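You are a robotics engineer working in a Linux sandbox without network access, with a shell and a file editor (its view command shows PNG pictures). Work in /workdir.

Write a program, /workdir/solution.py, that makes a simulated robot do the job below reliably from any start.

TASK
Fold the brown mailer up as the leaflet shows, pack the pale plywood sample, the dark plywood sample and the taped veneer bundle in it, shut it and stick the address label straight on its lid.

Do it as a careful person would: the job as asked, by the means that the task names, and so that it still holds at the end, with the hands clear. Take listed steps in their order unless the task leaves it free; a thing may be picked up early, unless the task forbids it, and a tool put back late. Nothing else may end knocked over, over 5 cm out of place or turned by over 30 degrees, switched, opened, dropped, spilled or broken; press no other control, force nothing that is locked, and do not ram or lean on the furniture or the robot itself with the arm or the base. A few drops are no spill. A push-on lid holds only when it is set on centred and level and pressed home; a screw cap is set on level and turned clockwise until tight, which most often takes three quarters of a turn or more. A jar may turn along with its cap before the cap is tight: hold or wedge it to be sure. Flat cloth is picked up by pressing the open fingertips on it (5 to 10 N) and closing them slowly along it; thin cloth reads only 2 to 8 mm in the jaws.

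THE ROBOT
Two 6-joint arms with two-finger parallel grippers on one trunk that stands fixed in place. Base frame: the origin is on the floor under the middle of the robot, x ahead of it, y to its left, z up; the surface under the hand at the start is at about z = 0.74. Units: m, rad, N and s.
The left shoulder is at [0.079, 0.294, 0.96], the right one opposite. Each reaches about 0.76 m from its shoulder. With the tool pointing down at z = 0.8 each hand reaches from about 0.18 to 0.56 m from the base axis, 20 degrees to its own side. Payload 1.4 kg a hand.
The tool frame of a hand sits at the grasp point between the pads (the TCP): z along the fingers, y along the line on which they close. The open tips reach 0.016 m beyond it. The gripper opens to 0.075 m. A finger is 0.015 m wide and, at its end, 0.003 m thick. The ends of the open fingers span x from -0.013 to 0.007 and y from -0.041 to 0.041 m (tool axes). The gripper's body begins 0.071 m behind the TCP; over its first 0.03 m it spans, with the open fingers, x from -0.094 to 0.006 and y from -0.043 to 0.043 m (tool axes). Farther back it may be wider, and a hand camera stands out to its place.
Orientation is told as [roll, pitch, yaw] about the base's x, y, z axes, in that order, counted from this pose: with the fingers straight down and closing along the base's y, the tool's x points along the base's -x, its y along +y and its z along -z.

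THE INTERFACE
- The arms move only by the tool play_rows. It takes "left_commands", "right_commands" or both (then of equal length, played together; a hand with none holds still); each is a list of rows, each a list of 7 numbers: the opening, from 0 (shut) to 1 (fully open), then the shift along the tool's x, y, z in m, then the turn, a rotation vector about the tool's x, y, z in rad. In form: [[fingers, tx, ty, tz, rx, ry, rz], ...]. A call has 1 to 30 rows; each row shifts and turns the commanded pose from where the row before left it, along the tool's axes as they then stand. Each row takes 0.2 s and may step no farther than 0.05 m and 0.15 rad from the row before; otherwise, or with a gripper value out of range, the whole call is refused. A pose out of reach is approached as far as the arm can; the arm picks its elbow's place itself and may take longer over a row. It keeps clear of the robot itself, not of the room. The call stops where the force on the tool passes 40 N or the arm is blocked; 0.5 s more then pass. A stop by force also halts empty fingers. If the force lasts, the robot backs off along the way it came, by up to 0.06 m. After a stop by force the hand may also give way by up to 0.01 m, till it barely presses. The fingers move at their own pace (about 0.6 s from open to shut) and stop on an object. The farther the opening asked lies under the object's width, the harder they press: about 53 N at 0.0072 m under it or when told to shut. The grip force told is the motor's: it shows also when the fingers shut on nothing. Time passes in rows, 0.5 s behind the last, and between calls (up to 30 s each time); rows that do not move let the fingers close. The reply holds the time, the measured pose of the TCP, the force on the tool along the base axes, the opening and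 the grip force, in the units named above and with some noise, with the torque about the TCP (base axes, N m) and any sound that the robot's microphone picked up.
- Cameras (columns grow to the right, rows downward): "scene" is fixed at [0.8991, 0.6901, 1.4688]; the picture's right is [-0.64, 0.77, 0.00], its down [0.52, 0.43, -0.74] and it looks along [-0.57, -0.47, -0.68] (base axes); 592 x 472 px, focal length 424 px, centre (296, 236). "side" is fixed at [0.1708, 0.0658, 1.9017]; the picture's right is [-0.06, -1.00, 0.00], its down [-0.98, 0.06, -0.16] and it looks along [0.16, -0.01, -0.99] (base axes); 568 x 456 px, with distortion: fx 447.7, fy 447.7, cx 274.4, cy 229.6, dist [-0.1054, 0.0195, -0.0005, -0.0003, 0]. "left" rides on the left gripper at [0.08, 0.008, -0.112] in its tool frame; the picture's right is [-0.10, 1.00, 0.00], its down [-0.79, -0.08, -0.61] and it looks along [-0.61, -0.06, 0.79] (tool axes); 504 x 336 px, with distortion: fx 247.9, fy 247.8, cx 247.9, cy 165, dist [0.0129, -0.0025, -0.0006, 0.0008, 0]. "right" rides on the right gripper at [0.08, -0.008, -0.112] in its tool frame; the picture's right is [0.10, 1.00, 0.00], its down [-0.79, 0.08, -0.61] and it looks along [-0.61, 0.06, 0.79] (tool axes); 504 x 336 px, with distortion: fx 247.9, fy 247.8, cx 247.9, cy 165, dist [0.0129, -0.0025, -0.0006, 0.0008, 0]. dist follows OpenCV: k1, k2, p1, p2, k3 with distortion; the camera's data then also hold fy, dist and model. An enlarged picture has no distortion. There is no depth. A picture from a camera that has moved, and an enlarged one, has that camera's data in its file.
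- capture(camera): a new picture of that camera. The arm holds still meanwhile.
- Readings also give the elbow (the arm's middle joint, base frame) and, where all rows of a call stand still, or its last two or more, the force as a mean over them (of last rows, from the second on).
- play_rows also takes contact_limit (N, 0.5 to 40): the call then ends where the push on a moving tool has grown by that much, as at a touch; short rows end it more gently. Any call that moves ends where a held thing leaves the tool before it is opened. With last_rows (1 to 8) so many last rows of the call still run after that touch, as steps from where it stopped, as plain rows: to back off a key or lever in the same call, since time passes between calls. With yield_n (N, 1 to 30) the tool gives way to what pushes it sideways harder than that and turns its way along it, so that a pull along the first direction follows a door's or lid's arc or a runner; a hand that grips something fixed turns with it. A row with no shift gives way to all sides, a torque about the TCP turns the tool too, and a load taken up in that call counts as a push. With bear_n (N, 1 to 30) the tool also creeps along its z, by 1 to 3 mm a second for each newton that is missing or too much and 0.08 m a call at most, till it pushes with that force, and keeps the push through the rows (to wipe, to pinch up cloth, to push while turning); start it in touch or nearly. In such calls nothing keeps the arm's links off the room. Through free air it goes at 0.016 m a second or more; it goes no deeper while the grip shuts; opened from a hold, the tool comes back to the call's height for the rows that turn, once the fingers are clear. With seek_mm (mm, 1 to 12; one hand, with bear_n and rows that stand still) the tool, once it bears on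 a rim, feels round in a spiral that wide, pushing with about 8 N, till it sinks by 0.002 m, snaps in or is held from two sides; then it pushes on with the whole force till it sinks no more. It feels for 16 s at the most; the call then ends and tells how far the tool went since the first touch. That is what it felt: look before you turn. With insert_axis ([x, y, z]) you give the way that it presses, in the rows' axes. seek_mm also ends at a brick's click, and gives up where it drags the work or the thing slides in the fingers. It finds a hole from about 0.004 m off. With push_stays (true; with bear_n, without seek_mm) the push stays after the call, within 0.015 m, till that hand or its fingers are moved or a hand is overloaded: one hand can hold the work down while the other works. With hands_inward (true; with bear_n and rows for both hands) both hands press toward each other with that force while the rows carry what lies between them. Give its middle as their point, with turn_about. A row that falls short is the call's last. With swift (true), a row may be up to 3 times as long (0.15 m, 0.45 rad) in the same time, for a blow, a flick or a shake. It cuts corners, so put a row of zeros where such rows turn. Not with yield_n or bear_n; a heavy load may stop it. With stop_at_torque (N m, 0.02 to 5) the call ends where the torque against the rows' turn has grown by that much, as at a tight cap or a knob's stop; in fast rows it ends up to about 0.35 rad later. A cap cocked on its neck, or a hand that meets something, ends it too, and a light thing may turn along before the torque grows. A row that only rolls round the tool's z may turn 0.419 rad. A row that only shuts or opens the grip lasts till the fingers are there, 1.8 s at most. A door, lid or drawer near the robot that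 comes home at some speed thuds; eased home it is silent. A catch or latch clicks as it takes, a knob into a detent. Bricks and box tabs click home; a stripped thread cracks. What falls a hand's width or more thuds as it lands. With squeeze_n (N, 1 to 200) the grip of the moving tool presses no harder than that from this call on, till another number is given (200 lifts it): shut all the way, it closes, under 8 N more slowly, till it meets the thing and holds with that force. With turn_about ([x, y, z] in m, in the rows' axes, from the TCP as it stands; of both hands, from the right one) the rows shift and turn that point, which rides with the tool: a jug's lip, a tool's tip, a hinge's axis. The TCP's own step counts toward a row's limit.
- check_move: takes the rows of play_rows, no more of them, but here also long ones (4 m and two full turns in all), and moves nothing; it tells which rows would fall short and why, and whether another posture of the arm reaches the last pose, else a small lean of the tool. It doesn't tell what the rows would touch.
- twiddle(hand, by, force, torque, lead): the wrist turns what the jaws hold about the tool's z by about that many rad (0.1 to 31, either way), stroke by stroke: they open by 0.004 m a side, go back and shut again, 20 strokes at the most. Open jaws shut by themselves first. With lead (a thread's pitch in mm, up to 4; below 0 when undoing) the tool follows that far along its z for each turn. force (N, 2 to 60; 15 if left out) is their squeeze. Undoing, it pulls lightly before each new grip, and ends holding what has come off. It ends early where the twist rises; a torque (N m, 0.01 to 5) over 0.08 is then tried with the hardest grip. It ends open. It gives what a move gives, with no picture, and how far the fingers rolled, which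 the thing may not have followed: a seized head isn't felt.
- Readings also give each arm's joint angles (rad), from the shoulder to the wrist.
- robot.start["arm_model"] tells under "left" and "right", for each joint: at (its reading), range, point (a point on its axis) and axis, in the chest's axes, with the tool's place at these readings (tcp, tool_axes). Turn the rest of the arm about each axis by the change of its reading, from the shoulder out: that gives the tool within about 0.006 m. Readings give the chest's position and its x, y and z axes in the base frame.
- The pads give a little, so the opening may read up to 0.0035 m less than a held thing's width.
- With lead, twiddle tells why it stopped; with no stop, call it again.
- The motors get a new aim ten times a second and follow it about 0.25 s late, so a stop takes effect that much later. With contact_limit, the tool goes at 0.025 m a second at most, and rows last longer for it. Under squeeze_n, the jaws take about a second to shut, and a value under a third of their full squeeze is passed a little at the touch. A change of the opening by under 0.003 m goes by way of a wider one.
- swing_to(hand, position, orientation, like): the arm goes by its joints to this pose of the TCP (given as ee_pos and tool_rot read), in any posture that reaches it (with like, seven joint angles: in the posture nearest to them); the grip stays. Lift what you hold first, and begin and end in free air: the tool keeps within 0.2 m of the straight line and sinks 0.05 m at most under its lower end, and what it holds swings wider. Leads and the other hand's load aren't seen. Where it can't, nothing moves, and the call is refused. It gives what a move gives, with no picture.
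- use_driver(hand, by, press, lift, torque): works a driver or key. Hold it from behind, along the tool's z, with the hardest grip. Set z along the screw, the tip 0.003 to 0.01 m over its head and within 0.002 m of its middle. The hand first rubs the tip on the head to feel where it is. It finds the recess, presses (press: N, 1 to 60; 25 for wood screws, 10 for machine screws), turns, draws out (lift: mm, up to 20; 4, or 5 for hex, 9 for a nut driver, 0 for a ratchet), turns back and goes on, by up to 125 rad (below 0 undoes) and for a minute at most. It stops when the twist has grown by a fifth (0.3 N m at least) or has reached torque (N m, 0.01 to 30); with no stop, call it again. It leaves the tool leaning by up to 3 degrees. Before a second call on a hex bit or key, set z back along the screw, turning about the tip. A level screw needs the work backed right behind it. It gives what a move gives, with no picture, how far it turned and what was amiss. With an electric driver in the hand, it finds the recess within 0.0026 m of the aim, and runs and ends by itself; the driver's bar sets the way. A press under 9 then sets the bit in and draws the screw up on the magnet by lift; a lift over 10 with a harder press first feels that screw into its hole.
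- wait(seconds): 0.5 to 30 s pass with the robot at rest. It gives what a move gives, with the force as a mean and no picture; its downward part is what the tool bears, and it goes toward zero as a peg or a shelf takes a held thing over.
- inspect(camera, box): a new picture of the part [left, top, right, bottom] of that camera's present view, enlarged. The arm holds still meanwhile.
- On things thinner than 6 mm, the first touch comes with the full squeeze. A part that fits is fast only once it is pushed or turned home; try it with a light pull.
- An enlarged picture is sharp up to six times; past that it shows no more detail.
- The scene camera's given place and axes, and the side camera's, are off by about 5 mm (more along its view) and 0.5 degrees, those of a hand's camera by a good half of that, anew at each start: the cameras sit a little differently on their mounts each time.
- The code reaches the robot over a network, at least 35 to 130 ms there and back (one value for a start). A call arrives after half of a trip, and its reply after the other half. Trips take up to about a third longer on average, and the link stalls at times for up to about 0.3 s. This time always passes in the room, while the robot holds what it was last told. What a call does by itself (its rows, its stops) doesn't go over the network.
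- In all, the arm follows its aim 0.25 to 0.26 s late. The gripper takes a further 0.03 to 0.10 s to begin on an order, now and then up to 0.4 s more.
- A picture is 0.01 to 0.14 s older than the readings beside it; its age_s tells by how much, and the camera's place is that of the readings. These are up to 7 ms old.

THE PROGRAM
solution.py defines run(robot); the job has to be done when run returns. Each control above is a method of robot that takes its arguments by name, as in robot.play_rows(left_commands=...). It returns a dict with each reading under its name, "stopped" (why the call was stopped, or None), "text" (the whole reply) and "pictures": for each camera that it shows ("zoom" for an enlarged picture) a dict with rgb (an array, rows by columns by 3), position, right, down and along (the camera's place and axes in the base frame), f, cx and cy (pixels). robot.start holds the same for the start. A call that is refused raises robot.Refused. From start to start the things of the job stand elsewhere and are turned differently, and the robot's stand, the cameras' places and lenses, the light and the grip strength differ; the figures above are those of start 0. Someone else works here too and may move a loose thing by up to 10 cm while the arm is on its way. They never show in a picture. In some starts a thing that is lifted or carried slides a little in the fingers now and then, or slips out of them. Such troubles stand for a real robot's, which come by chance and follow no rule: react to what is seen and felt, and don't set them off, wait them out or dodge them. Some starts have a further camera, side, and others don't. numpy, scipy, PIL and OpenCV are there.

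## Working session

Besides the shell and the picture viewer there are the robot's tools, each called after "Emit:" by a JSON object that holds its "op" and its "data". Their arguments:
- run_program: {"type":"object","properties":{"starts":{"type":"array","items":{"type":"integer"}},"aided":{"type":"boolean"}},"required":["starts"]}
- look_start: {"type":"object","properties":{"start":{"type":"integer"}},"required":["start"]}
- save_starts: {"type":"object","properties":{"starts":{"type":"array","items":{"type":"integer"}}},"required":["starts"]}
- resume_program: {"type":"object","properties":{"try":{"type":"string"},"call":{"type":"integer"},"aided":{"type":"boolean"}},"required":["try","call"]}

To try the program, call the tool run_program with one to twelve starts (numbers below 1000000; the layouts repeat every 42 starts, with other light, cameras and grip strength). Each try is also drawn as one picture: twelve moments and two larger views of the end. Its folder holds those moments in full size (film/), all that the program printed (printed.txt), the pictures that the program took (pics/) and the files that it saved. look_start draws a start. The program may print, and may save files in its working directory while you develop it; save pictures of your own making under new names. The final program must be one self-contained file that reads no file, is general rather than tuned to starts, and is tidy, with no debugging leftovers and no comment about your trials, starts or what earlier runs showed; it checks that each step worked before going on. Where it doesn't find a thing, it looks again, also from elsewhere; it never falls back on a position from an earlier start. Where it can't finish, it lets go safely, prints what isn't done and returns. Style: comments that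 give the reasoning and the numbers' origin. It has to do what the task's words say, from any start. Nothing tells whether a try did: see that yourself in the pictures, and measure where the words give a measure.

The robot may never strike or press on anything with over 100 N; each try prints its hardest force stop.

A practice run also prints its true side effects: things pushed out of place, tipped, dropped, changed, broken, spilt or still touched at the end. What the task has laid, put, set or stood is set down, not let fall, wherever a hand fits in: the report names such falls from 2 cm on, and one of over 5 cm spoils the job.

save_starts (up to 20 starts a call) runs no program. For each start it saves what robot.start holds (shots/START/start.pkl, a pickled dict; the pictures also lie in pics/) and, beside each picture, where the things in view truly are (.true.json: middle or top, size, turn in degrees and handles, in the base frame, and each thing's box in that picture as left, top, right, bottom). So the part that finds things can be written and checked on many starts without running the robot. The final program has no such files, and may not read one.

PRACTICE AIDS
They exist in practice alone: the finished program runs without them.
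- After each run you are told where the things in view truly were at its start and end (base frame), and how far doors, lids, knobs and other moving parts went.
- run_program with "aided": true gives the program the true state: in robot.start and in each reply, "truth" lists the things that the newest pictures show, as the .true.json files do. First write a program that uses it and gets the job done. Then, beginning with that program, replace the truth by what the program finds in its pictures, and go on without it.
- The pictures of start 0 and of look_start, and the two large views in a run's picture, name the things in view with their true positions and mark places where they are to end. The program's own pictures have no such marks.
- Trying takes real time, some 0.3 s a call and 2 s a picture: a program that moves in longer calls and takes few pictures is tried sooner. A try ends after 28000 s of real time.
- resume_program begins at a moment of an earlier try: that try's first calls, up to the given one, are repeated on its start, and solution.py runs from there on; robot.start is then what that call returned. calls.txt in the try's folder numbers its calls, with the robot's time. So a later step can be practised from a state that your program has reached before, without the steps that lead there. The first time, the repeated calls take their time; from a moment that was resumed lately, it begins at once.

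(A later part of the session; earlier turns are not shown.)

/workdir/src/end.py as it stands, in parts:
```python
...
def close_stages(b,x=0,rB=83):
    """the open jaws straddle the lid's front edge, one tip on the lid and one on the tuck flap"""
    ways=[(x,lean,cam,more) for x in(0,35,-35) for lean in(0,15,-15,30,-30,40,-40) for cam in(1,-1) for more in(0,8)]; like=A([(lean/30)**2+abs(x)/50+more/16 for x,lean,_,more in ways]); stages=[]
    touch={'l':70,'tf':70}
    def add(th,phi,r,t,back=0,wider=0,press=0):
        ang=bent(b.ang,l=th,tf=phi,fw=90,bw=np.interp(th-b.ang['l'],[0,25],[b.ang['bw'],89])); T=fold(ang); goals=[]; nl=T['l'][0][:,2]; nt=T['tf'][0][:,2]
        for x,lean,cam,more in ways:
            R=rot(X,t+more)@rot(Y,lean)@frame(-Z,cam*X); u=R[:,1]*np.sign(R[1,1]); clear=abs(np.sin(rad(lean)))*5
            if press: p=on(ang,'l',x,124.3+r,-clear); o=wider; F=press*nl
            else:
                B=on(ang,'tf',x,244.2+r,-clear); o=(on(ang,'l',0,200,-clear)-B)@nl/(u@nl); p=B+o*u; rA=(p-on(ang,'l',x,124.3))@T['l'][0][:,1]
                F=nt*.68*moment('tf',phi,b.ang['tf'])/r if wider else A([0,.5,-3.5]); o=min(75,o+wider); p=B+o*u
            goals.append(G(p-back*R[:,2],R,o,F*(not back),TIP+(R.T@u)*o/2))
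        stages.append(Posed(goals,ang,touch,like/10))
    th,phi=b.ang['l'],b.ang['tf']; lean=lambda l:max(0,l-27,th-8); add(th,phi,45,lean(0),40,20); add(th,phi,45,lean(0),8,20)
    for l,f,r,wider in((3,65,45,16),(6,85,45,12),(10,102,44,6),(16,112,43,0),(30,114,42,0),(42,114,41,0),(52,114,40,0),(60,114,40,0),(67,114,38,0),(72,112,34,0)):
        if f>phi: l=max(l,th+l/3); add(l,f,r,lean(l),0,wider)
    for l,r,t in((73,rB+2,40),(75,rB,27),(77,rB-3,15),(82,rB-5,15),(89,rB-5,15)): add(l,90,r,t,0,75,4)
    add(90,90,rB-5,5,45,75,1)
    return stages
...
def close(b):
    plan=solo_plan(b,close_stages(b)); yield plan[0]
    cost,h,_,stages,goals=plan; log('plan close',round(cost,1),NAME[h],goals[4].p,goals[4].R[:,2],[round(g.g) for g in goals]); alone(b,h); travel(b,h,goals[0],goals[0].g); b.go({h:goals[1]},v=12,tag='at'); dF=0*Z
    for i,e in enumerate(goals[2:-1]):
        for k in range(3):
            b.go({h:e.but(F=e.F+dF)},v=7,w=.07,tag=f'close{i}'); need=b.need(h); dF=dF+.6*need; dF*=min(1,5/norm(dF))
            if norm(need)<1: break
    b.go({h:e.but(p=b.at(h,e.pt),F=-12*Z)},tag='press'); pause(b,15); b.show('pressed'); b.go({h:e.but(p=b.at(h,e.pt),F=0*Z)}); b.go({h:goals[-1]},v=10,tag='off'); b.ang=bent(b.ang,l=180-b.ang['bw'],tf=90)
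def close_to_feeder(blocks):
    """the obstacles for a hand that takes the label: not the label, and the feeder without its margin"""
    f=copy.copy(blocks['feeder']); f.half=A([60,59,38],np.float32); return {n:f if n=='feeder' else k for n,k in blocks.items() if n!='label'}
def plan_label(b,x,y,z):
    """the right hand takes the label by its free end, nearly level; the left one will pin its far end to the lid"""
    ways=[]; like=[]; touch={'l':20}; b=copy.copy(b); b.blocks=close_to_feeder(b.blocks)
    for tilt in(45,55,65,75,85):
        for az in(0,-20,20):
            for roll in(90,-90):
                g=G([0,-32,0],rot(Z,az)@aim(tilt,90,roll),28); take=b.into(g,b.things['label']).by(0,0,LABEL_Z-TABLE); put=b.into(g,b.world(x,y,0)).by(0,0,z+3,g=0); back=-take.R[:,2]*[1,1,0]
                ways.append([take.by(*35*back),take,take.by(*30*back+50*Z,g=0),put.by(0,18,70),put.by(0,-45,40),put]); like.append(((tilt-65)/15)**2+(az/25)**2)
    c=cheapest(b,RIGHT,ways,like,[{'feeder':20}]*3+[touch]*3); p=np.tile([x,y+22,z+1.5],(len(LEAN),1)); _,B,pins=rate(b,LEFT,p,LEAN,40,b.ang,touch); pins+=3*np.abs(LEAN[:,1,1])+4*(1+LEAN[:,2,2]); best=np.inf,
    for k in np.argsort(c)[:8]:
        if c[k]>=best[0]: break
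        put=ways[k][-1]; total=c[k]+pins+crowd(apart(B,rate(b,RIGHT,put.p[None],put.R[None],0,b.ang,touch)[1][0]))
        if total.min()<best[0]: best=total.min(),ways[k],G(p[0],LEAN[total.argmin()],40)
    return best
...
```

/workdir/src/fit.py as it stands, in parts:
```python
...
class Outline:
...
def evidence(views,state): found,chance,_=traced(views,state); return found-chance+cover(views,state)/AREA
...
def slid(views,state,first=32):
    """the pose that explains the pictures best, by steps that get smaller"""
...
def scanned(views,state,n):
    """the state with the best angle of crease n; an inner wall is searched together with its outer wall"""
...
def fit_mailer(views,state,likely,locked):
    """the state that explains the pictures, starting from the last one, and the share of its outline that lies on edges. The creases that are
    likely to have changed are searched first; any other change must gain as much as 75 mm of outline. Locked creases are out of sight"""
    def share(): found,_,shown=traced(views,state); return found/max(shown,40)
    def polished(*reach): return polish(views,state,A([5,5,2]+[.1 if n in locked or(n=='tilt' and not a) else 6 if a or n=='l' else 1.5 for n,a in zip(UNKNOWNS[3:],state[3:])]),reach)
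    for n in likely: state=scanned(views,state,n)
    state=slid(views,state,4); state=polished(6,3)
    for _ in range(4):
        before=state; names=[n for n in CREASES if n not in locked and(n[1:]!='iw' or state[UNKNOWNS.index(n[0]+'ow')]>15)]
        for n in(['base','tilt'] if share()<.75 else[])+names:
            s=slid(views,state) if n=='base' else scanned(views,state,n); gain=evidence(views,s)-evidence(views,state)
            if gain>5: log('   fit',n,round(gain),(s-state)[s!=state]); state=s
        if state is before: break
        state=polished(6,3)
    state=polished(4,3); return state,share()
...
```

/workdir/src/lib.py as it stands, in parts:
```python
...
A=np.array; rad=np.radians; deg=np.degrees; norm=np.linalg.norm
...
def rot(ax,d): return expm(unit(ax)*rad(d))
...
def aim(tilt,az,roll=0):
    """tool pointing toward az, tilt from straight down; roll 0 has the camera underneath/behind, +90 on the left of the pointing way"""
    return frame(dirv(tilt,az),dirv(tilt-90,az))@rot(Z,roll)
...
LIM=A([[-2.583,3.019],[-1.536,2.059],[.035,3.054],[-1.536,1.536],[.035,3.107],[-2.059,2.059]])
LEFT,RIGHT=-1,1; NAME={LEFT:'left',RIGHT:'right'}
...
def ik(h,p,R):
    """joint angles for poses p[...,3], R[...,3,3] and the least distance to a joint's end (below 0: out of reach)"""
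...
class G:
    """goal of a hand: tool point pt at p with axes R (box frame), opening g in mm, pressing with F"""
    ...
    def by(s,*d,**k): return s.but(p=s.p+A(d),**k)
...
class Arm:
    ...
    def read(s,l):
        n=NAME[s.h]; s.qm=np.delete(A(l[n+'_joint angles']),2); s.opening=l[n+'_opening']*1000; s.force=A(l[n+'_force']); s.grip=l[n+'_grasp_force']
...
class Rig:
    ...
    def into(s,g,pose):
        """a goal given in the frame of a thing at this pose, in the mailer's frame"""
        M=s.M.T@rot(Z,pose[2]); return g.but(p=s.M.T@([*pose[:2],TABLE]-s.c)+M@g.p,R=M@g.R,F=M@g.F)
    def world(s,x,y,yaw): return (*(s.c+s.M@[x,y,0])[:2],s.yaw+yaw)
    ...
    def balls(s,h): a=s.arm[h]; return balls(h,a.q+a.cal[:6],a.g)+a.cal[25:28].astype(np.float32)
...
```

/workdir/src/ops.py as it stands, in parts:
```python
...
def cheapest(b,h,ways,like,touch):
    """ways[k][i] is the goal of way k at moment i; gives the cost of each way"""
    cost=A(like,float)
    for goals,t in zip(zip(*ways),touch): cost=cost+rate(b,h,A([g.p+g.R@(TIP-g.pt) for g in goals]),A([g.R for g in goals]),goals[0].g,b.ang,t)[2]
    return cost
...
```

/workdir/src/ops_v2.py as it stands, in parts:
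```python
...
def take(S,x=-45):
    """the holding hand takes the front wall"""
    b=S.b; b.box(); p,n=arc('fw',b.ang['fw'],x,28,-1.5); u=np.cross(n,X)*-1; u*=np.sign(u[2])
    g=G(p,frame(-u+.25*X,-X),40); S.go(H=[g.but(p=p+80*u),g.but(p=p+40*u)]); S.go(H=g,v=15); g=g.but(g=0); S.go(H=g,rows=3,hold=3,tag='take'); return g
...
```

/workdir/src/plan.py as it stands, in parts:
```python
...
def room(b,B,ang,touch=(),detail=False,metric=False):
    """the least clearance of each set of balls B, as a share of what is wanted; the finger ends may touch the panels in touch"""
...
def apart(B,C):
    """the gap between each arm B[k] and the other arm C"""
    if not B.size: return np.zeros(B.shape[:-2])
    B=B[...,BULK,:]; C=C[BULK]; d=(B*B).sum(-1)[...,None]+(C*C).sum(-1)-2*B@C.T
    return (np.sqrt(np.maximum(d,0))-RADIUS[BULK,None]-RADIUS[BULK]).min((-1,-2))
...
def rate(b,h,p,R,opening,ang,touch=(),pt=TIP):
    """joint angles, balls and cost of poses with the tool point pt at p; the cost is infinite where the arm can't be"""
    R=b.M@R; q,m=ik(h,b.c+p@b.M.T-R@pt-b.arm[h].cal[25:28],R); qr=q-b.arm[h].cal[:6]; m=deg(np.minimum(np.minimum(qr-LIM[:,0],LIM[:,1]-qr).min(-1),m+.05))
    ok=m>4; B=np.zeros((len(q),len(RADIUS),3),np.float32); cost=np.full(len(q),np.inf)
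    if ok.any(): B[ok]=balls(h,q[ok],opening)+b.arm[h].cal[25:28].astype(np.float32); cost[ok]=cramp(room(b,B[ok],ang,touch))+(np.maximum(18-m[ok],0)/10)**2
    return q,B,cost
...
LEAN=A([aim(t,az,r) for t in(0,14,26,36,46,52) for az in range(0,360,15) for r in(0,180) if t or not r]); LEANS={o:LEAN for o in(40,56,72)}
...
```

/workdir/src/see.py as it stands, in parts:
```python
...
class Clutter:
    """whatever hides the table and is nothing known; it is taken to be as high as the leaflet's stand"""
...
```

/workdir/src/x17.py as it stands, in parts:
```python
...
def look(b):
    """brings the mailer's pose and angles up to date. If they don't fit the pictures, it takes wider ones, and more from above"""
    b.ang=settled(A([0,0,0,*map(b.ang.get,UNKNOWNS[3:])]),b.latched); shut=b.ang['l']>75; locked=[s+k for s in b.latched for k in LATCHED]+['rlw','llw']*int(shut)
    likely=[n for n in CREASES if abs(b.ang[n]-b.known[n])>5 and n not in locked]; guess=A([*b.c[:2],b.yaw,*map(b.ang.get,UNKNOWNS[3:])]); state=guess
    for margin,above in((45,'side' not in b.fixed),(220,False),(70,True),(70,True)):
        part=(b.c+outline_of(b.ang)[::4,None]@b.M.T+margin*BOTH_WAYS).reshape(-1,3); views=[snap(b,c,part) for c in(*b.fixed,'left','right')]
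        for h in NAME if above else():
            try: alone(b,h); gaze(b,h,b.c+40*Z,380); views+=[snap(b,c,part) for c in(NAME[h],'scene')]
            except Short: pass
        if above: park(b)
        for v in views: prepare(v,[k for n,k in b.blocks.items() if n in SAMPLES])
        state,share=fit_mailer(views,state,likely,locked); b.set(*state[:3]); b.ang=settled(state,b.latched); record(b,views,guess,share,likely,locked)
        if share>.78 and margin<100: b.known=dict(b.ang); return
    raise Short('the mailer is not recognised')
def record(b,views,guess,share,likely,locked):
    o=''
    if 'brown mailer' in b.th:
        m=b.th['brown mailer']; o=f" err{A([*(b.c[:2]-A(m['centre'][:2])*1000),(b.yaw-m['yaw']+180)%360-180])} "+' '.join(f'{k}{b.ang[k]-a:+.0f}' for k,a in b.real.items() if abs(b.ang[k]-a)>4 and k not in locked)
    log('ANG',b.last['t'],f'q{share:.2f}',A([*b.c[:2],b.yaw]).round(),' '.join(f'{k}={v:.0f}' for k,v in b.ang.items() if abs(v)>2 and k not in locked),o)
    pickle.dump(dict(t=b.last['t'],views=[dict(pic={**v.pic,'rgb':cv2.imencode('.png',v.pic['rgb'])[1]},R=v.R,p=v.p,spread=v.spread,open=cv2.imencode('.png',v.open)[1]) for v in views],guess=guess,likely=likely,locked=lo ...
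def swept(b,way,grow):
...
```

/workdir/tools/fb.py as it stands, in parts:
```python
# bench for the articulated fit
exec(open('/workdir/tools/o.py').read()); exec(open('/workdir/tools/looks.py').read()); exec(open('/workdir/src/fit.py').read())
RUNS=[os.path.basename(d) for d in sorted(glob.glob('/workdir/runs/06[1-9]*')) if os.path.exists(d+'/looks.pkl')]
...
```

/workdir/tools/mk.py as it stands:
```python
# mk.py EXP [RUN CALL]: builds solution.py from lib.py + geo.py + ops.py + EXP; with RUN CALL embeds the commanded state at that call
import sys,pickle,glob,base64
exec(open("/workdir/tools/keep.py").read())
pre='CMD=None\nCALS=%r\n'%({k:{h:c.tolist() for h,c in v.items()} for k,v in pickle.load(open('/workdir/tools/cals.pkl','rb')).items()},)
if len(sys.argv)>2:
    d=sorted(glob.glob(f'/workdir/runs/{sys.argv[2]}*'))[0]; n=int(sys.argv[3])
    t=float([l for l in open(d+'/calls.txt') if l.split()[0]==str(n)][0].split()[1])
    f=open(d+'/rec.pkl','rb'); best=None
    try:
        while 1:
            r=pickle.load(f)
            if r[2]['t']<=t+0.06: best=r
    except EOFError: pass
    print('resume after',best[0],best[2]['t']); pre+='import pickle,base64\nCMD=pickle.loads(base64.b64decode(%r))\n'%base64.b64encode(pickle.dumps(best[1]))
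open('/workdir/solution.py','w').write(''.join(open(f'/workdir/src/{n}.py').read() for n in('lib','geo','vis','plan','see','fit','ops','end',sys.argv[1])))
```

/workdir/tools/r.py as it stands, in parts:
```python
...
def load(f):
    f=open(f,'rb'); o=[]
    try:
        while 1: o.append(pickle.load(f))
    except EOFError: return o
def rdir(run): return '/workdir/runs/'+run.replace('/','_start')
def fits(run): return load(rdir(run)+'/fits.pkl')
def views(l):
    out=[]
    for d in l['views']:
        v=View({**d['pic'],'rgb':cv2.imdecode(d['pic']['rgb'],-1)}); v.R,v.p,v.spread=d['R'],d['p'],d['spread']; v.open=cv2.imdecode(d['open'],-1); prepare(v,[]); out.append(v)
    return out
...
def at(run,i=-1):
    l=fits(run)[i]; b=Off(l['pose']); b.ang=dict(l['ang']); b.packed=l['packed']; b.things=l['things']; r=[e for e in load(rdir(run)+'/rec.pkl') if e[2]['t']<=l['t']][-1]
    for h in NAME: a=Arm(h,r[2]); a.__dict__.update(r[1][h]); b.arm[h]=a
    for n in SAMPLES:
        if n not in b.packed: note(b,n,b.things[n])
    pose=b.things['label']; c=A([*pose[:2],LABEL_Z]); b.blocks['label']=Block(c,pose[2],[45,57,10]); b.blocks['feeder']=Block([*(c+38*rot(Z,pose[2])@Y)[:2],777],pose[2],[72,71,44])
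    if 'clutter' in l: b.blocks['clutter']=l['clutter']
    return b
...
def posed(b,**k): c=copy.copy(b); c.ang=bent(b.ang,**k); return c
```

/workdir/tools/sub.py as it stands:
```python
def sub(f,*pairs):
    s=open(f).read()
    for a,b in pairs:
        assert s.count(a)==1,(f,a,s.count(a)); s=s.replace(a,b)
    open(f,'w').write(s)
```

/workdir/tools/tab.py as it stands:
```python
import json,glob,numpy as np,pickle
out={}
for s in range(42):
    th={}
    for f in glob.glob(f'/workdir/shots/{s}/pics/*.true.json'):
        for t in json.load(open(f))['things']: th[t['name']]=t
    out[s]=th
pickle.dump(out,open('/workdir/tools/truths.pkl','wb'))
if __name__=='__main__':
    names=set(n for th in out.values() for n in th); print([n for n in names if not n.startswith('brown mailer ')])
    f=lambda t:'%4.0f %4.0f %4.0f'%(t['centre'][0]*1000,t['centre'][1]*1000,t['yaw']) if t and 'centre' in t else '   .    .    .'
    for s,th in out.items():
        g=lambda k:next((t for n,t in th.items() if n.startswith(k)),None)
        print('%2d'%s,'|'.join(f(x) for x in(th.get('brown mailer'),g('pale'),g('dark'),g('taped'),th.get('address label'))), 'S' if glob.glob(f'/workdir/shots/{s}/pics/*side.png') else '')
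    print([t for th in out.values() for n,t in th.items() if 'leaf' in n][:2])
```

View /workdir/view/s.png

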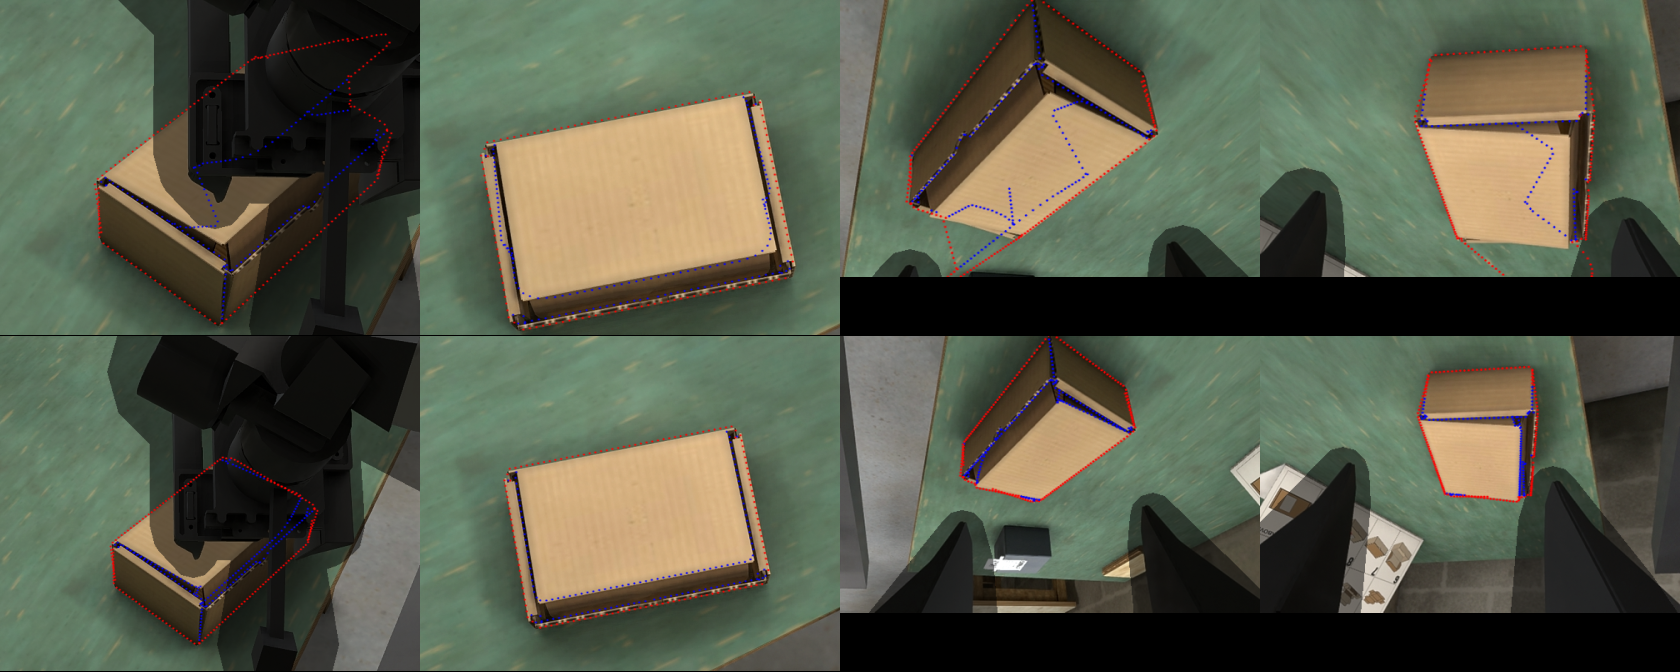

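```bash
cd /workdir; export OMP_NUM_THREADS=1; python3 - <<'E'
exec(open('/workdir/tools/r.py').read())
old=None
for tag,s,l in load(rdir('067/228')+'/rec.pkl'):
    th=s['th']; m=th['brown mailer']; M=rot(Z,m['yaw']); o=[tuple(((A(t['centre'])-m['centre'])@M*1000).round().astype(int).tolist()) for n,t in th.items() if 'sample' in n or 'bundle' in n]
    if l['t']>1000 and (old is None or np.abs(A(o)-old).max()>3): print(l['t'],tag,o); old=A(o)
b=at('067/213'); print(deg(b.arm[1].cal[:6]),b.arm[1].cal[25:28]); b=posed(b,l=96,tf=90); b.blocks=close_to_feeder(b.blocks)
for tilt in(45,55,65,75,85):
  for az in(0,-20,20):
    for roll in(90,-90):
        g=G([0,-32,0],rot(Z,az)@aim(tilt,90,roll),28); take=b.into(g,b.things['label']).by(0,0,LABEL_Z-TABLE); put=b.into(g,b.world(20,0,0)).by(0,0,66.5+3,g=0); back=-take.R[:,2]*[1,1,0]
        w=[take.by(*35*back),take,take.by(*30*back+50*Z,g=0),put.by(0,18,70),put.by(0,-45,40),put]; o=[]
        for i,(e,t) in enumerate(zip(w,[{'feeder':20}]*3+[{'l':20}]*3)):
            R=b.M@e.R; q,m=ik(1,b.c+b.M@e.p-R@e.pt-b.arm[1].cal[25:28],R); B=balls(1,q,e.g)+b.arm[1].cal[25:28].astype(np.float32); bad={n:v for n,v in room(b,B,b.ang,t,1).items() if v[0]<.3}; qr=q-b.arm[1].cal[:6]; lim=np.minimum(qr-LIM[:,0],LIM[:,1]-qr)
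            if deg(lim.min())<4: o.append(f'{i}:q{lim.argmin()+1}({deg(lim.min()):.0f})')
            elif bad: o.append(f'{i}:'+','.join(f'{n}{v[1]}({v[0]})' for n,v in bad.items()))
        print(tilt,az,roll,*o)
E
python3 tools/tab.py | cut -c1-200 | head -50
```

```text
1002.1  [(-28, 2, 11), (-316, 1, 8), (424, 68, 8)]
1003.5  [(-28, 2, 11), (-316, 0, 92), (424, 68, 8)]
1009.3  [(-28, 2, 11), (-29, -1, 101), (424, 68, 8)]
1010.4  [(-28, 2, 11), (-35, 0, 39), (424, 68, 8)]
1012.0  [(-28, 2, 11), (-32, 4, 41), (424, 68, 8)]
1012.9 down [(-28, 2, 11), (-31, 4, 29), (424, 68, 8)]
1040.1  [(-28, 2, 11), (-31, 4, 29), (422, 70, 93)]
1041.9  [(-28, 2, 11), (-31, 4, 29), (510, 87, 102)]
1043.3  [(-28, 2, 11), (-31, 4, 29), (510, 83, 12)]
1047.5 down [(-28, 2, 11), (-31, 4, 29), (512, 87, 8)]
1072.1  [(-28, 2, 11), (-31, 4, 29), (515, 87, 94)]
1078.9  [(-28, 2, 11), (-31, 4, 29), (16, 4, 130)]
1079.7  [(-28, 2, 11), (-31, 4, 29), (33, 3, 100)]
1081.0  [(-28, 2, 11), (-31, 4, 29), (32, 2, 21)]
1083.0 down [(-28, 2, 11), (-31, 5, 29), (34, 2, 11)]
1084.2  [(-28, 2, 11), (-37, 5, 29), (34, 2, 11)]
1170.5 close11 [(-28, -12, 8), (-38, -14, 26), (35, -12, 8)]
1171.9 close12 [(-29, -10, 11), (-38, -7, 29), (35, -9, 11)]
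[ 0.7  0.1  0.2 -0.7  1.2  1. ] [-6.  -7.5  0.2]
45 0 90 3:q6(-25) 4:q6(-37) 5:q6(-28)
45 0 -90 0:q6(-26) 1:q6(-20) 2:q6(-25)
45 -20 90 3:q6(-57) 4:q6(-55) 5:q6(-60)
45 -20 -90
45 20 90 3:q6(2) 4:q6(-7) 5:q6(-0)
45 20 -90 0:q6(-61) 1:q6(-54) 2:q6(-60)
55 0 90 3:q6(-23) 4:q6(-38) 5:q6(-27)
55 0 -90 0:q6(-28) 1:q6(-19) 2:q6(-26) 4:robot187(-0.2)
55 -20 90 3:q6(-61) 4:q6(-48) 5:q6(-59)
55 -20 -90 0:robot187(-0.1)
55 20 90 4:q6(-4) 5:q6(2)
55 20 -90 0:q6(-55) 1:q6(-59) 2:q6(-56) 4:robot187(-0.9)
65 0 90 3:q6(-18) 4:q6(-36) 5:q6(-22)
65 0 -90 0:q6(-26) 1:q6(-15) 2:q6(-24) 4:robot187(-1.2)
65 -20 90 3:q6(-58) 4:q6(-38) 5:q6(-52)
65 -20 -90 0:q4(-3) 1:q4(3) 2:q3(1) 4:robot129(0.2)
65 20 90 4:q6(1)
65 20 -90 0:q6(-44) 1:q6(-59) 2:q6(-46) 4:robot187(-1.6) 5:robot187(0.2)
75 0 90 3:q6(-6) 4:q6(-29) 5:q6(-11)
75 0 -90 0:q6(-19) 1:q6(-5) 2:q6(-16) 4:robot187(-1.6)
75 -20 90 0:q4(0) 1:q4(0) 3:q6(-49) 4:q6(-21) 5:q6(-40)
75 -20 -90 0:q4(-39) 1:q4(-28) 2:q4(-16) 4:q4(-5) 5:fw70(0.1)
75 20 90 4:robot187(-1.6) 5:fw56(0.2)
75 20 -90 0:q6(-26) 1:q6(-48) 2:q6(-29) 4:robot195(-1.7) 5:robot187(-0.4)
85 0 90 1:q4(3) 3:robot187(0.2) 4:q6(-2) 5:robot187(-0.7),fw29(-0.4),tf19(-0.4)
85 0 -90 0:q4(-19) 1:q4(-28) 2:q4(-9) 4:robot187(-1.6) 5:robot187(0.2),fw29(-0.4),tf19(-0.4)
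85 -20 90 0:q4(-31) 1:q4(-27) 2:q4(-20) 3:q6(-20) 4:q4(-17) 5:q6(-8)
85 -20 -90 0:q4(-62) 1:q4(-51) 2:q4(-54) 3:q4(-16) 4:q4(-47) 5:q4(-28)
85 20 90 0:q4(-1) 1:q5(3) 2:q4(-4) 3:q4(-4) 4:q4(-14) 5:q4(-18)
85 20 -90 0:table195(-0.3) 1:q6(-19) 2:q6(4) 3:robot187(0.2) 4:robot195(-1.7) 5:q4(0)
['brown mailer', 'label feeder', 'address label', 'taped veneer bundle', 'dark plywood sample', 'pale plywood sample']
 0  357   -1  -69| 334  464   77| 476  330 -155| 260 -249   -9| 382 -344 -123 S
 1  419  118  160| 266  405  127| 612  439 -114| 430 -291   15| 573 -235  -53 S
 2  379  147 -125| 293  505 -111| 538  403  -56| 368 -260 -161| 535 -213  -81 S
 3  421   58 -110| 432  393   18| 627  249 -138| 456 -226  -31| 426 -408  -64 S
 4  322   89 -105| 249  470 -109| 434  461   38| 294 -247  131| 515 -251  -56 S
 5  513   90  146| 330  344  159| 494  380   36| 368 -365  -10| 641 -166  -98 S
 6  470  152 -179| 347  494  139| 550  467 -157| 325 -322  160| 508 -250  -90 S
 7  424   28 -119| 392  307 -126| 581  372  -15| 296 -358   31| 477 -392  -64 S
 8  394   18 -116| 363  293  120| 526  448  -57| 430 -428 -118| 669 -284 -123 S
 9  363   85 -106| 385  454  -71| 550  417   68| 307 -278 -157| 565 -176 -102 S
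10  422   69 -116| 555  474  -95| 396  352  -44| 351 -317 -124| 471 -249  -61 S
11  336  -10  -92| 466  264  -44| 421  385  136| 285 -457 -121| 626 -303  -61 S
12  464  131  142| 321  402  -47| 572  336   -5| 361 -330  126| 457 -356  -89 S
13  280  -18  -83| 406  333  -50| 543  229   99| 294 -392  -75| 451 -303 -112 S
14  287  -62  -71| 492  390  -93| 471  195    1| 291 -387  174| 592 -343  -86 S
15  394   10    7| 293  371 -122| 447  566  -81| 345 -226   78| 501 -243  -60 S
16  417  142  -86| 272  410   69| 561  489   60| 397 -286  -95| 509 -187  -59 S
17  489  141 -143| 435  449  -74| 585  423 -165| 525 -383    1| 482 -224 -110 S
18  462   66 -137| 341  290  161| 512  419  102| 358 -394   90| 450 -347  -86 S
19  394  101  -97| 274  355   22| 553  445   86| 285 -291   17| 512 -312 -116 S
20  269  174 -113| 396  525   65| 500  340   -9| 394 -124  -63| 546 -133  -97 S
21  424   69  -72| 517  344   96| 635  337  -38| 514 -280   65| 656 -276  -59 S
22  444   91 -112| 376  432   25| 536  424 -114| 258 -342  106| 585 -187 -123 S
23  284   49 -114| 318  443   36| 554  274  118| 416 -386  -14| 549 -256  -78 S
24  424  -46 -108| 482  287 -141| 630  301  179| 507 -392  119| 647 -325 -116 S
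25  266  229  -39| 331  592 -117| 196  486  -12| 218 -209  174| 502 -124  -98 S
26  309  -35  -75| 278  283  102| 490  361 -178| 321 -379   32| 575 -262  -92 S
27  468   27 -175| 270  331 -107| 537  278   23| 292 -281 -153| 477 -439  -93 S
28  438  194  -93| 326  511  -67| 652  427    8| 468 -326 -120| 581 -182  -60 S
29  262   95 -110| 288  401  -74| 466  379  120| 237 -254  -91| 322 -273 -112 S
30  461   12  -22| 334  434   51| 468  540  116| 289 -188   86| 515 -213  -90 S
31  429 -107   30| 576  291   19| 434  364 -161| 237 -396  115| 458 -350  -90 S
32  336  119  -87| 442  438  152| 565  319  164| 364 -212  -52| 628 -209  -66 S
33  448   -4 -111| 435  232   64| 637  325  -10| 499 -497   51| 698 -405 -107 S
34  357  -35  -83| 359  307  -39| 562  408   16| 282 -348 -132| 428 -327  -82 S
35  456  -53  -78| 347  272   39| 585  223 -144| 402 -358  -40| 566 -344  -60 S
36  371   99 -104| 333  433  -43| 543  417 -156| 353 -234  -15| 456 -265  -88 S
37  433   22  -87| 467  347 -161| 479  536  110| 360 -363 -102| 640 -236  -53 S
38  398 -119  -22| 291  197 -165| 462  261  -63| 296 -363   57| 458 -380 -111 S
39  461  -16 -127| 386  362   89| 608  298  158| 370 -400   21| 594 -389 -123 S
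40  327   81  -78| 358  541   92| 473  360  101| 621  -62  174| 385 -252  -86 S
41  462  -21  -88| 571  234  124| 401  331    1| 371 -337   48| 660 -330  -74 S
[]
```

```bash
cd /workdir; export OMP_NUM_THREADS=1; python3 - <<'E'
exec(open('/workdir/tools/r.py').read())
b=at('067/213'); b=posed(b,l=96,tf=90); b.blocks=close_to_feeder(b.blocks); x,y,z=20,0,66.5;touch={'l':20}
p=np.tile([x,y+22,z+1.5],(len(LEAN),1)); _,B,pins=rate(b,LEFT,p,LEAN,40,b.ang,touch); print((pins<np.inf).sum())
for tilt in(35,45,55,65,75):
  for az in(-40,-30,-20,-10,0,10,20,30,40):
    for roll in(90,-90):
        g=G([0,-32,0],rot(Z,az)@aim(tilt,90,roll),28); take=b.into(g,b.things['label']).by(0,0,LABEL_Z-TABLE); put=b.into(g,b.world(20,0,0)).by(0,0,66.5+3,g=0); back=-take.R[:,2]*[1,1,0]
        w=[take.by(*35*back),take,take.by(*30*back+50*Z,g=0),put.by(0,18,70),put.by(0,-45,40),put]
        c=[cheapest(b,RIGHT,[[e]],[0],[t])[0] for e,t in zip(w,[{'feeder':20}]*3+[touch]*3)]
        if sum(c)<np.inf: print(tilt,az,roll,A(c), apart(B[pins<np.inf],rate(b,RIGHT,put.p[None],put.R[None],0,b.ang,touch)[1][0]).max())
E
```

```text
79
35 -20 -90 [1.6 1.2 1.5 0.  0.  0. ] 12.231232
35 30 90 [0.  0.  0.  0.4 1.9 0.6] 42.915264
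35 40 90 [0. 0. 0. 0. 0. 0.] 33.796997
45 -20 -90 [1.7 1.  1.5 0.  0.  0. ] 23.684502
45 30 90 [0.  0.  0.  0.2 1.6 0.5] 61.669853
45 40 90 [0. 0. 0. 0. 0. 0.] 57.18017
55 30 90 [0.  0.  0.  0.1 4.9 0.2] 69.332466
55 40 90 [0.1 0.  0.9 0.  0.6 0. ] 69.73627
```

```bash
cd /workdir; export OMP_NUM_THREADS=1; grep -h "^ANG" runs/067*/log.txt | awk '{printf "%s ",$3}'; echo; python3 - <<'E'
exec(open('tools/sub.py').read())
sub('src/end.py',("for l,r,t in((73,rB+2,40),(75,rB,27),(77,rB-3,15),(82,rB-5,15),(89,rB-5,15)): add(l,90,r,t,0,75,4)",
 "for l,r,t,o in((72,rB+4,30,44),(72,rB+3,15,48),(74,rB,15,75),(78,rB-3,15,75),(83,rB-5,15,75),(89,rB-5,15,75)): add(l,90,r,t,0,o,4)"),
 ("for az in(0,-20,20):","for az in(0,-10,10,-20,20,-30,30,-40,40):"),("for k in np.argsort(c)[:8]:","for k in np.argsort(c)[:16]:"))
sub('src/fit.py',("""    for n in likely: state=scanned(views,state,n)
    state=slid(views,state,4); state=polished(6,3)
""","""    guess=state; tried=[]
    for moved in(False,True):
        state=slid(views,guess) if moved else guess
        for n in likely: state=scanned(views,state,n)
        state=slid(views,state,4); state=polished(6,3); tried.append(state)
        if share()>.88: break
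    state=max(tried,key=lambda s:evidence(views,s))
"""))
sub('src/x17.py',("for margin,above in((45,'side' not in b.fixed),(220,False),(70,True),(70,True)):","for margin,above,enough in((45,'side' not in b.fixed,.85),(220,False,2),(70,True,.78),(70,True,.75)):"),
("if share>.78 and margin<100:","if share>enough:"),("packed=b.packed,things=b.things)","packed=b.packed,things=b.things,clutter=b.blocks['clutter'].gap.astype(np.float16),table=b.blocks['clutter'].table)"))
sub('tools/r.py',("if 'clutter' in l: b.blocks['clutter']=l['clutter']","if 'clutter' in l: c=b.blocks['clutter']=Clutter.__new__(Clutter); c.gap=l['clutter'].astype(np.float32); c.table=l['table']"))
E
python3 - <<'E'
exec(open('/workdir/tools/r.py').read())
L=fits('067/228'); l=[e for e in L if abs(e['t']-1202.7)<.1][0]; V=views(l); t=time.time(); print(fit_mailer(V,l['guess'],l['likely'],l['locked']),time.time()-t)
b=at('067/213'); t=time.time(); print(next(close(b)), plan_label(posed(b,l=96,tf=90),20,0,66.5)[0],time.time()-t)
b=at('067/228'); print(plan_label(b,20,0,66.5)[0])
b=at('067/228',-6); print(b.ang['l'],next(close(b)))
E
python3 tools/mk.py x17; SHOW=FAIL,RETRY,END python3 tools/mock.py 3
```

```text
q0.97 q0.95 q0.96 q0.96 q0.96 q0.95 q0.94 q0.92 q0.92 q0.93 q0.93 q0.93 q0.93 q0.92 q0.90 q0.91 q0.91 q0.92 q0.92 q0.91 q0.92 q0.93 q0.92 q0.97 q0.96 q0.97 q0.97 q0.97 q0.97 q0.96 q0.94 q0.94 q0.94 q0.94 q0.94 q0.94 q0.93 q0.94 q0.93 q0.94 q0.95 q0.95 q0.95 q0.94 q0.94 q0.79 q0.94 q0.91 q0.91 q0.92 
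(array([ 393.5,   36. , -104.7,   -0.3,   84. ,   83.5,   89.7,  119.3,   90. ,   90. ,   89.9,   82. ,   96. ,  100.8,   90. ,   90. ,   89.8,   82. ,   96. ,   97.2]), np.float64(0.8793917674785066)) 1.1158576011657715
3.46481306828208 7.383009595395194 0.2179710865020752
inf
1.1090800135910601 3.328223819483958
start 3 time 811 cpu 31
END None [1, 1, 1, 1, 1, 1, 1, 1, 1, 1, 1, 1, 1, 1, 1, 1, 1, 1, 1] 31
```

Emit:
{"op": "run_program", "data": {"starts": [252,253,256,257,258,259,260,262,263,264,265,266], "aided": true}}

```text
start 252: the program ran to its end; ended at 1354 s after 760 calls; force stops 0; side effects: none; picture: runs/068_start252/film.png
truly, at the start (base frame, m): brown mailer middle [0.357, -0.001, 0.741], turned -69.0 degrees; pale plywood sample middle [0.334, 0.464, 0.749], turned 77.0 degrees; brown mailer inside top [0.361, 0.001, 0.743], turned -69.0 degrees; dark plywood sample middle [0.476, 0.329, 0.749], turned -155.0 degrees; taped veneer bundle middle [0.26, -0.249, 0.749], turned -9.0 degrees; address label middle [0.382, -0.344, 0.815], turned -123.0 degrees; brown mailer left inner wall middle [0.285, 0.19, 0.741], turned to 0.0 degrees (shut 90.0, open 0.0); brown mailer left wall top middle [0.297, 0.158, 0.741], turned to 0.0 degrees (shut 90.0, open 0.0); brown mailer front wall middle [0.271, -0.034, 0.741], turned to 0.0 degrees (shut 90.0, open 0.0); brown mailer left outer wall middle [0.31, 0.125, 0.741], turned to 0.0 degrees (shut 90.0, open 0.0); brown mailer right front ear middle [0.317, -0.152, 0.741], turned to -0.0 degrees (shut 90.0, open 0.0); brown mailer left front ear middle [0.226, 0.086, 0.741], turned to -0.0 degrees (shut 90.0, open 0.0); brown mailer left back ear middle [0.398, 0.151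, 0.741], turned to 0.0 degrees (shut 90.0, open 0.0); brown mailer right outer wall middle [0.405, -0.127, 0.741], turned to 0.0 degrees (shut 90.0, open 0.0); brown mailer right wall top middle [0.417, -0.16, 0.741], turned to 0.0 degrees (shut 90.0, open 0.0); brown mailer right inner wall middle [0.43, -0.192, 0.741], turned to 0.0 degrees (shut 90.0, open 0.0)
truly, at the end (base frame, m): brown mailer middle [0.434, 0.031, 0.741], turned -73.0 degrees; pale plywood sample middle [0.447, 0.003, 0.752], turned 17.0 degrees; brown mailer inside top [0.438, 0.032, 0.743], turned -73.0 degrees; dark plywood sample middle [0.452, -0.002, 0.77], turned -157.0 degrees; taped veneer bundle middle [0.431, 0.062, 0.752], turned -161.0 degrees; address label middle [0.436, 0.003, 0.803], turned -82.0 degrees; brown mailer left wall top middle [0.404, 0.127, 0.805], turned to 81.0 degrees (shut 90.0, open 0.0); label feeder middle [0.414, -0.364, 0.777], turned -123.0 degrees; brown mailer left front ear middle [0.37, 0.116, 0.773], turned to 89.5 degrees (shut 90.0, open 0.0); brown mailer left outer wall middle [0.403, 0.13, 0.773], turned to 89.6 degrees (shut 90.0, open 0.0); brown mailer left inner wall middle [0.405, 0.123, 0.775], turned to 98.2 degrees (shut 90.0, open 0.0); brown mailer left lid wing middle [0.415, 0.12, 0.778], turned to 94.8 degrees (shut 90.0, open 0.0); brown mailer left back ear middle [0.44, 0.138, 0.775], turned to 89.5 degrees (shut 90.0, open 0.0); brown mailer right front ear middle [0.43, -0.075, 0.773], turned to 89.5 degrees (shut 90.0, open 0.0); brown mailer right wall top middle [0.464, -0.064, 0.805], turned to 80.6 degrees (shut 90.0, open 0.0); brown mailer lid middle [0.442, 0.034, 0.802], turned to 98.4 degrees (shut 90.0, open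 0.0)
truly, parts that move: brown mailer left inner wall turns from 90 (shut) to 0 (open) degrees: 0 at the start, 0 to 110 on the way, 98.2 at the end; brown mailer left wall top turns from 90 (shut) to 0 (open) degrees: 0 at the start, 0 to 88 on the way, 81 at the end; brown mailer front wall turns from 90 (shut) to 0 (open) degrees: 0 at the start, 0 to 142.9 on the way, 87.7 at the end; brown mailer left outer wall turns from 90 (shut) to 0 (open) degrees: 0 at the start, -0.3 to 90.4 on the way, 89.6 at the end; brown mailer right front ear turns from 90 (shut) to 0 (open) degrees: -0 at the start, -18.3 to 145.1 on the way, 89.5 at the end; brown mailer left front ear turns from 90 (shut) to 0 (open) degrees: -0 at the start, -18.3 to 144 on the way, 89.5 at the end; brown mailer left back ear turns from 90 (shut) to 0 (open) degrees: 0 at the start, 0 to 149.9 on the way, 89.5 at the end; brown mailer right outer wall turns from 90 (shut) to 0 (open) degrees: 0 at the start, -0.4 to 90.4 on the way, 89.6 at the end

start 253: the program ran to its end; ended at 1240 s after 702 calls; force stops 0; side effects: none; picture: runs/068_start253/film.png
truly, at the start (base frame, m): brown mailer middle [0.419, 0.118, 0.741], turned 160.0 degrees; pale plywood sample middle [0.266, 0.405, 0.749], turned 127.0 degrees; brown mailer inside top [0.418, 0.115, 0.743], turned 160.0 degrees; dark plywood sample middle [0.612, 0.439, 0.749], turned -114.0 degrees; taped veneer bundle middle [0.43, -0.29, 0.749], turned 15.0 degrees; address label middle [0.573, -0.235, 0.815], turned -53.0 degrees; brown mailer right front ear middle [0.332, 0.249, 0.741], turned to -0.0 degrees (shut 90.0, open 0.0); brown mailer right outer wall middle [0.293, 0.165, 0.741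], turned to 0.0 degrees (shut 90.0, open 0.0); brown mailer right wall top middle [0.26, 0.177, 0.741], turned to 0.0 degrees (shut 90.0, open 0.0); brown mailer right inner wall middle [0.228, 0.189, 0.741], turned to 0.0 degrees (shut 90.0, open 0.0); brown mailer front wall middle [0.451, 0.205, 0.741], turned to 0.0 degrees (shut 90.0, open 0.0); brown mailer right back ear middle [0.268, 0.077, 0.741], turned to 0.0 degrees (shut 90.0, open 0.0); brown mailer back wall middle [0.387, 0.031, 0.741], turned to -0.0 degrees (shut 90.0, open 0.0); brown mailer left front ear middle [0.571, 0.16, 0.741], turned to -0.0 degrees (shut 90.0, open 0.0); brown mailer right lid wing middle [0.247, -0.015, 0.741], turned to 0.0 degrees (shut 90.0, open 0.0); brown mailer left outer wall middle [0.546, 0.071, 0.741], turned to 0.0 degrees (shut 90.0, open 0.0)
truly, at the end (base frame, m): brown mailer middle [0.427, 0.055, 0.741], turned -76.0 degrees; pale plywood sample middle [0.423, 0.088, 0.752], turned -166.0 degrees; brown mailer inside top [0.431, 0.056, 0.743], turned -76.0 degrees; dark plywood sample middle [0.441, 0.022, 0.77], turned -159.0 degrees; taped veneer bundle middle [0.442, 0.026, 0.752], turned 14.0 degrees; address label middle [0.425, 0.04, 0.803], turned -72.0 degrees; brown mailer left wall top middle [0.402, 0.152, 0.805], turned to 79.6 degrees (shut 90.0, open 0.0); brown mailer left front ear middle [0.369, 0.143, 0.772], turned to 89.5 degrees (shut 90.0, open 0.0); brown mailer left outer wall middle [0.401, 0.155, 0.773], turned to 89.6 degrees (shut 90.0, open 0.0); brown mailer left inner wall middle [0.403, 0.148, 0.775], turned to 99.7 degrees (shut 90.0, open 0.0); brown mailer left lid wing middle [0.413, 0.144, 0.779], turned to 95.7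 degrees (shut 90.0, open 0.0); brown mailer left back ear middle [0.439, 0.161, 0.775], turned to 89.6 degrees (shut 90.0, open 0.0); brown mailer lid middle [0.435, 0.057, 0.802], turned to 98.5 degrees (shut 90.0, open 0.0); brown mailer front wall middle [0.367, 0.039, 0.773], turned to 88.9 degrees (shut 90.0, open 0.0); brown mailer tuck flap middle [0.374, 0.041, 0.772], turned to 80.3 degrees (shut 90.0, open 0.0); brown mailer right wall top middle [0.452, -0.042, 0.805], turned to 79.9 degrees (shut 90.0, open 0.0)
truly, parts that move: brown mailer right front ear turns from 90 (shut) to 0 (open) degrees: -0 at the start, -21.2 to 145.1 on the way, 89.5 at the end; brown mailer right outer wall turns from 90 (shut) to 0 (open) degrees: 0 at the start, 0 to 90.4 on the way, 89.6 at the end; brown mailer right wall top turns from 90 (shut) to 0 (open) degrees: 0 at the start, 0 to 97.9 on the way, 79.9 at the end; brown mailer right inner wall turns from 90 (shut) to 0 (open) degrees: 0 at the start, 0 to 111.1 on the way, 99.4 at the end; brown mailer front wall turns from 90 (shut) to 0 (open) degrees: 0 at the start, 0 to 144 on the way, 88.9 at the end; brown mailer right back ear turns from 90 (shut) to 0 (open) degrees: 0 at the start, 0 to 150.9 on the way, 89.6 at the end; brown mailer back wall turns from 90 (shut) to 0 (open) degrees: -0 at the start, -0.3 to 89.9 on the way, 83.7 at the end; brown mailer left front ear turns from 90 (shut) to 0 (open) degrees: -0 at the start, -21.2 to 142.2 on the way, 89.5 at the end

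start 256: the program ran to its end; ended at 1430 s after 784 calls; force stops 0; side effects: none; picture: runs/068_start256/film.png
truly, at the start (base frame, m): brown mailer middle [0.322, 0.089, 0.741], turned -105.0 degrees; pale plywood sample middle [0.249, 0.47, 0.749], turned -109.0 degrees; brown mailer inside top [0.326, 0.088, 0.743], turned -105.0 degrees; dark plywood sample middle [0.434, 0.461, 0.749], turned 38.0 degrees; taped veneer bundle middle [0.294, -0.247, 0.749], turned 131.0 degrees; address label middle [0.515, -0.251, 0.815], turned -56.0 degrees; brown mailer right wall top middle [0.277, -0.075, 0.741], turned to 0.0 degrees (shut 90.0, open 0.0); brown mailer right outer wall middle [0.286, -0.041, 0.741], turned to 0.0 degrees (shut 90.0, open 0.0); brown mailer right inner wall middle [0.268, -0.108, 0.741], turned to 0.0 degrees (shut 90.0, open 0.0); brown mailer right front ear middle [0.2, -0.009, 0.741], turned to -0.0 degrees (shut 90.0, open 0.0); brown mailer right back ear middle [0.377, -0.058, 0.741], turned to 0.0 degrees (shut 90.0, open 0.0); brown mailer left front ear middle [0.267, 0.236, 0.741], turned to -0.0 degrees (shut 90.0, open 0.0); brown mailer left wall top middle [0.367, 0.253, 0.741], turned to 0.0 degrees (shut 90.0, open 0.0); brown mailer left outer wall middle [0.357, 0.22, 0.741], turned to 0.0 degrees (shut 90.0, open 0.0); brown mailer left inner wall middle [0.376, 0.286, 0.741], turned to 0.0 degrees (shut 90.0, open 0.0); brown mailer front wall middle [0.232, 0.114, 0.741], turned to 0.0 degrees (shut 90.0, open 0.0)
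truly, at the end (base frame, m): brown mailer middle [0.435, 0.011, 0.741], turned -103.0 degrees; pale plywood sample middle [0.431, -0.015, 0.752], turned 167.0 degrees; brown mailer inside top [0.439, 0.01, 0.743], turned -103.0 degrees; dark plywood sample middle [0.453, 0.046, 0.77], turned -16.0 degrees; taped veneer bundle middle [0.45, 0.042, 0.752], turned 166.0 degrees; address label middle [0.427, -0.01, 0.803], turned -110.0 degrees; brown mailer right wall top middle [0.412, -0.086, 0.805], turned to 80.6 degrees (shut 90.0, open 0.0); brown mailer right front ear middle [0.378, -0.078, 0.773], turned to 89.5 degrees (shut 90.0, open 0.0); brown mailer left wall top middle [0.458, 0.109, 0.805], turned to 87.4 degrees (shut 90.0, open 0.0); brown mailer right outer wall middle [0.411, -0.09, 0.773], turned to 89.6 degrees (shut 90.0, open 0.0); brown mailer left front ear middle [0.423, 0.117, 0.773], turned to 89.5 degrees (shut 90.0, open 0.0); brown mailer right inner wall middle [0.413, -0.083, 0.775], turned to 98.7 degrees (shut 90.0, open 0.0); brown mailer right lid wing middle [0.421, -0.077, 0.779], turned to 98.2 degrees (shut 90.0, open 0.0); brown mailer right back ear middle [0.448, -0.095, 0.774], turned to 89.5 degrees (shut 90.0, open 0.0); brown mailer left outer wall middle [0.458, 0.112, 0.773], turned to 89.5 degrees (shut 90.0, open 0.0); brown mailer left inner wall middle [0.457, 0.105, 0.774], turned to 91.9 degrees (shut 90.0, open 0.0)
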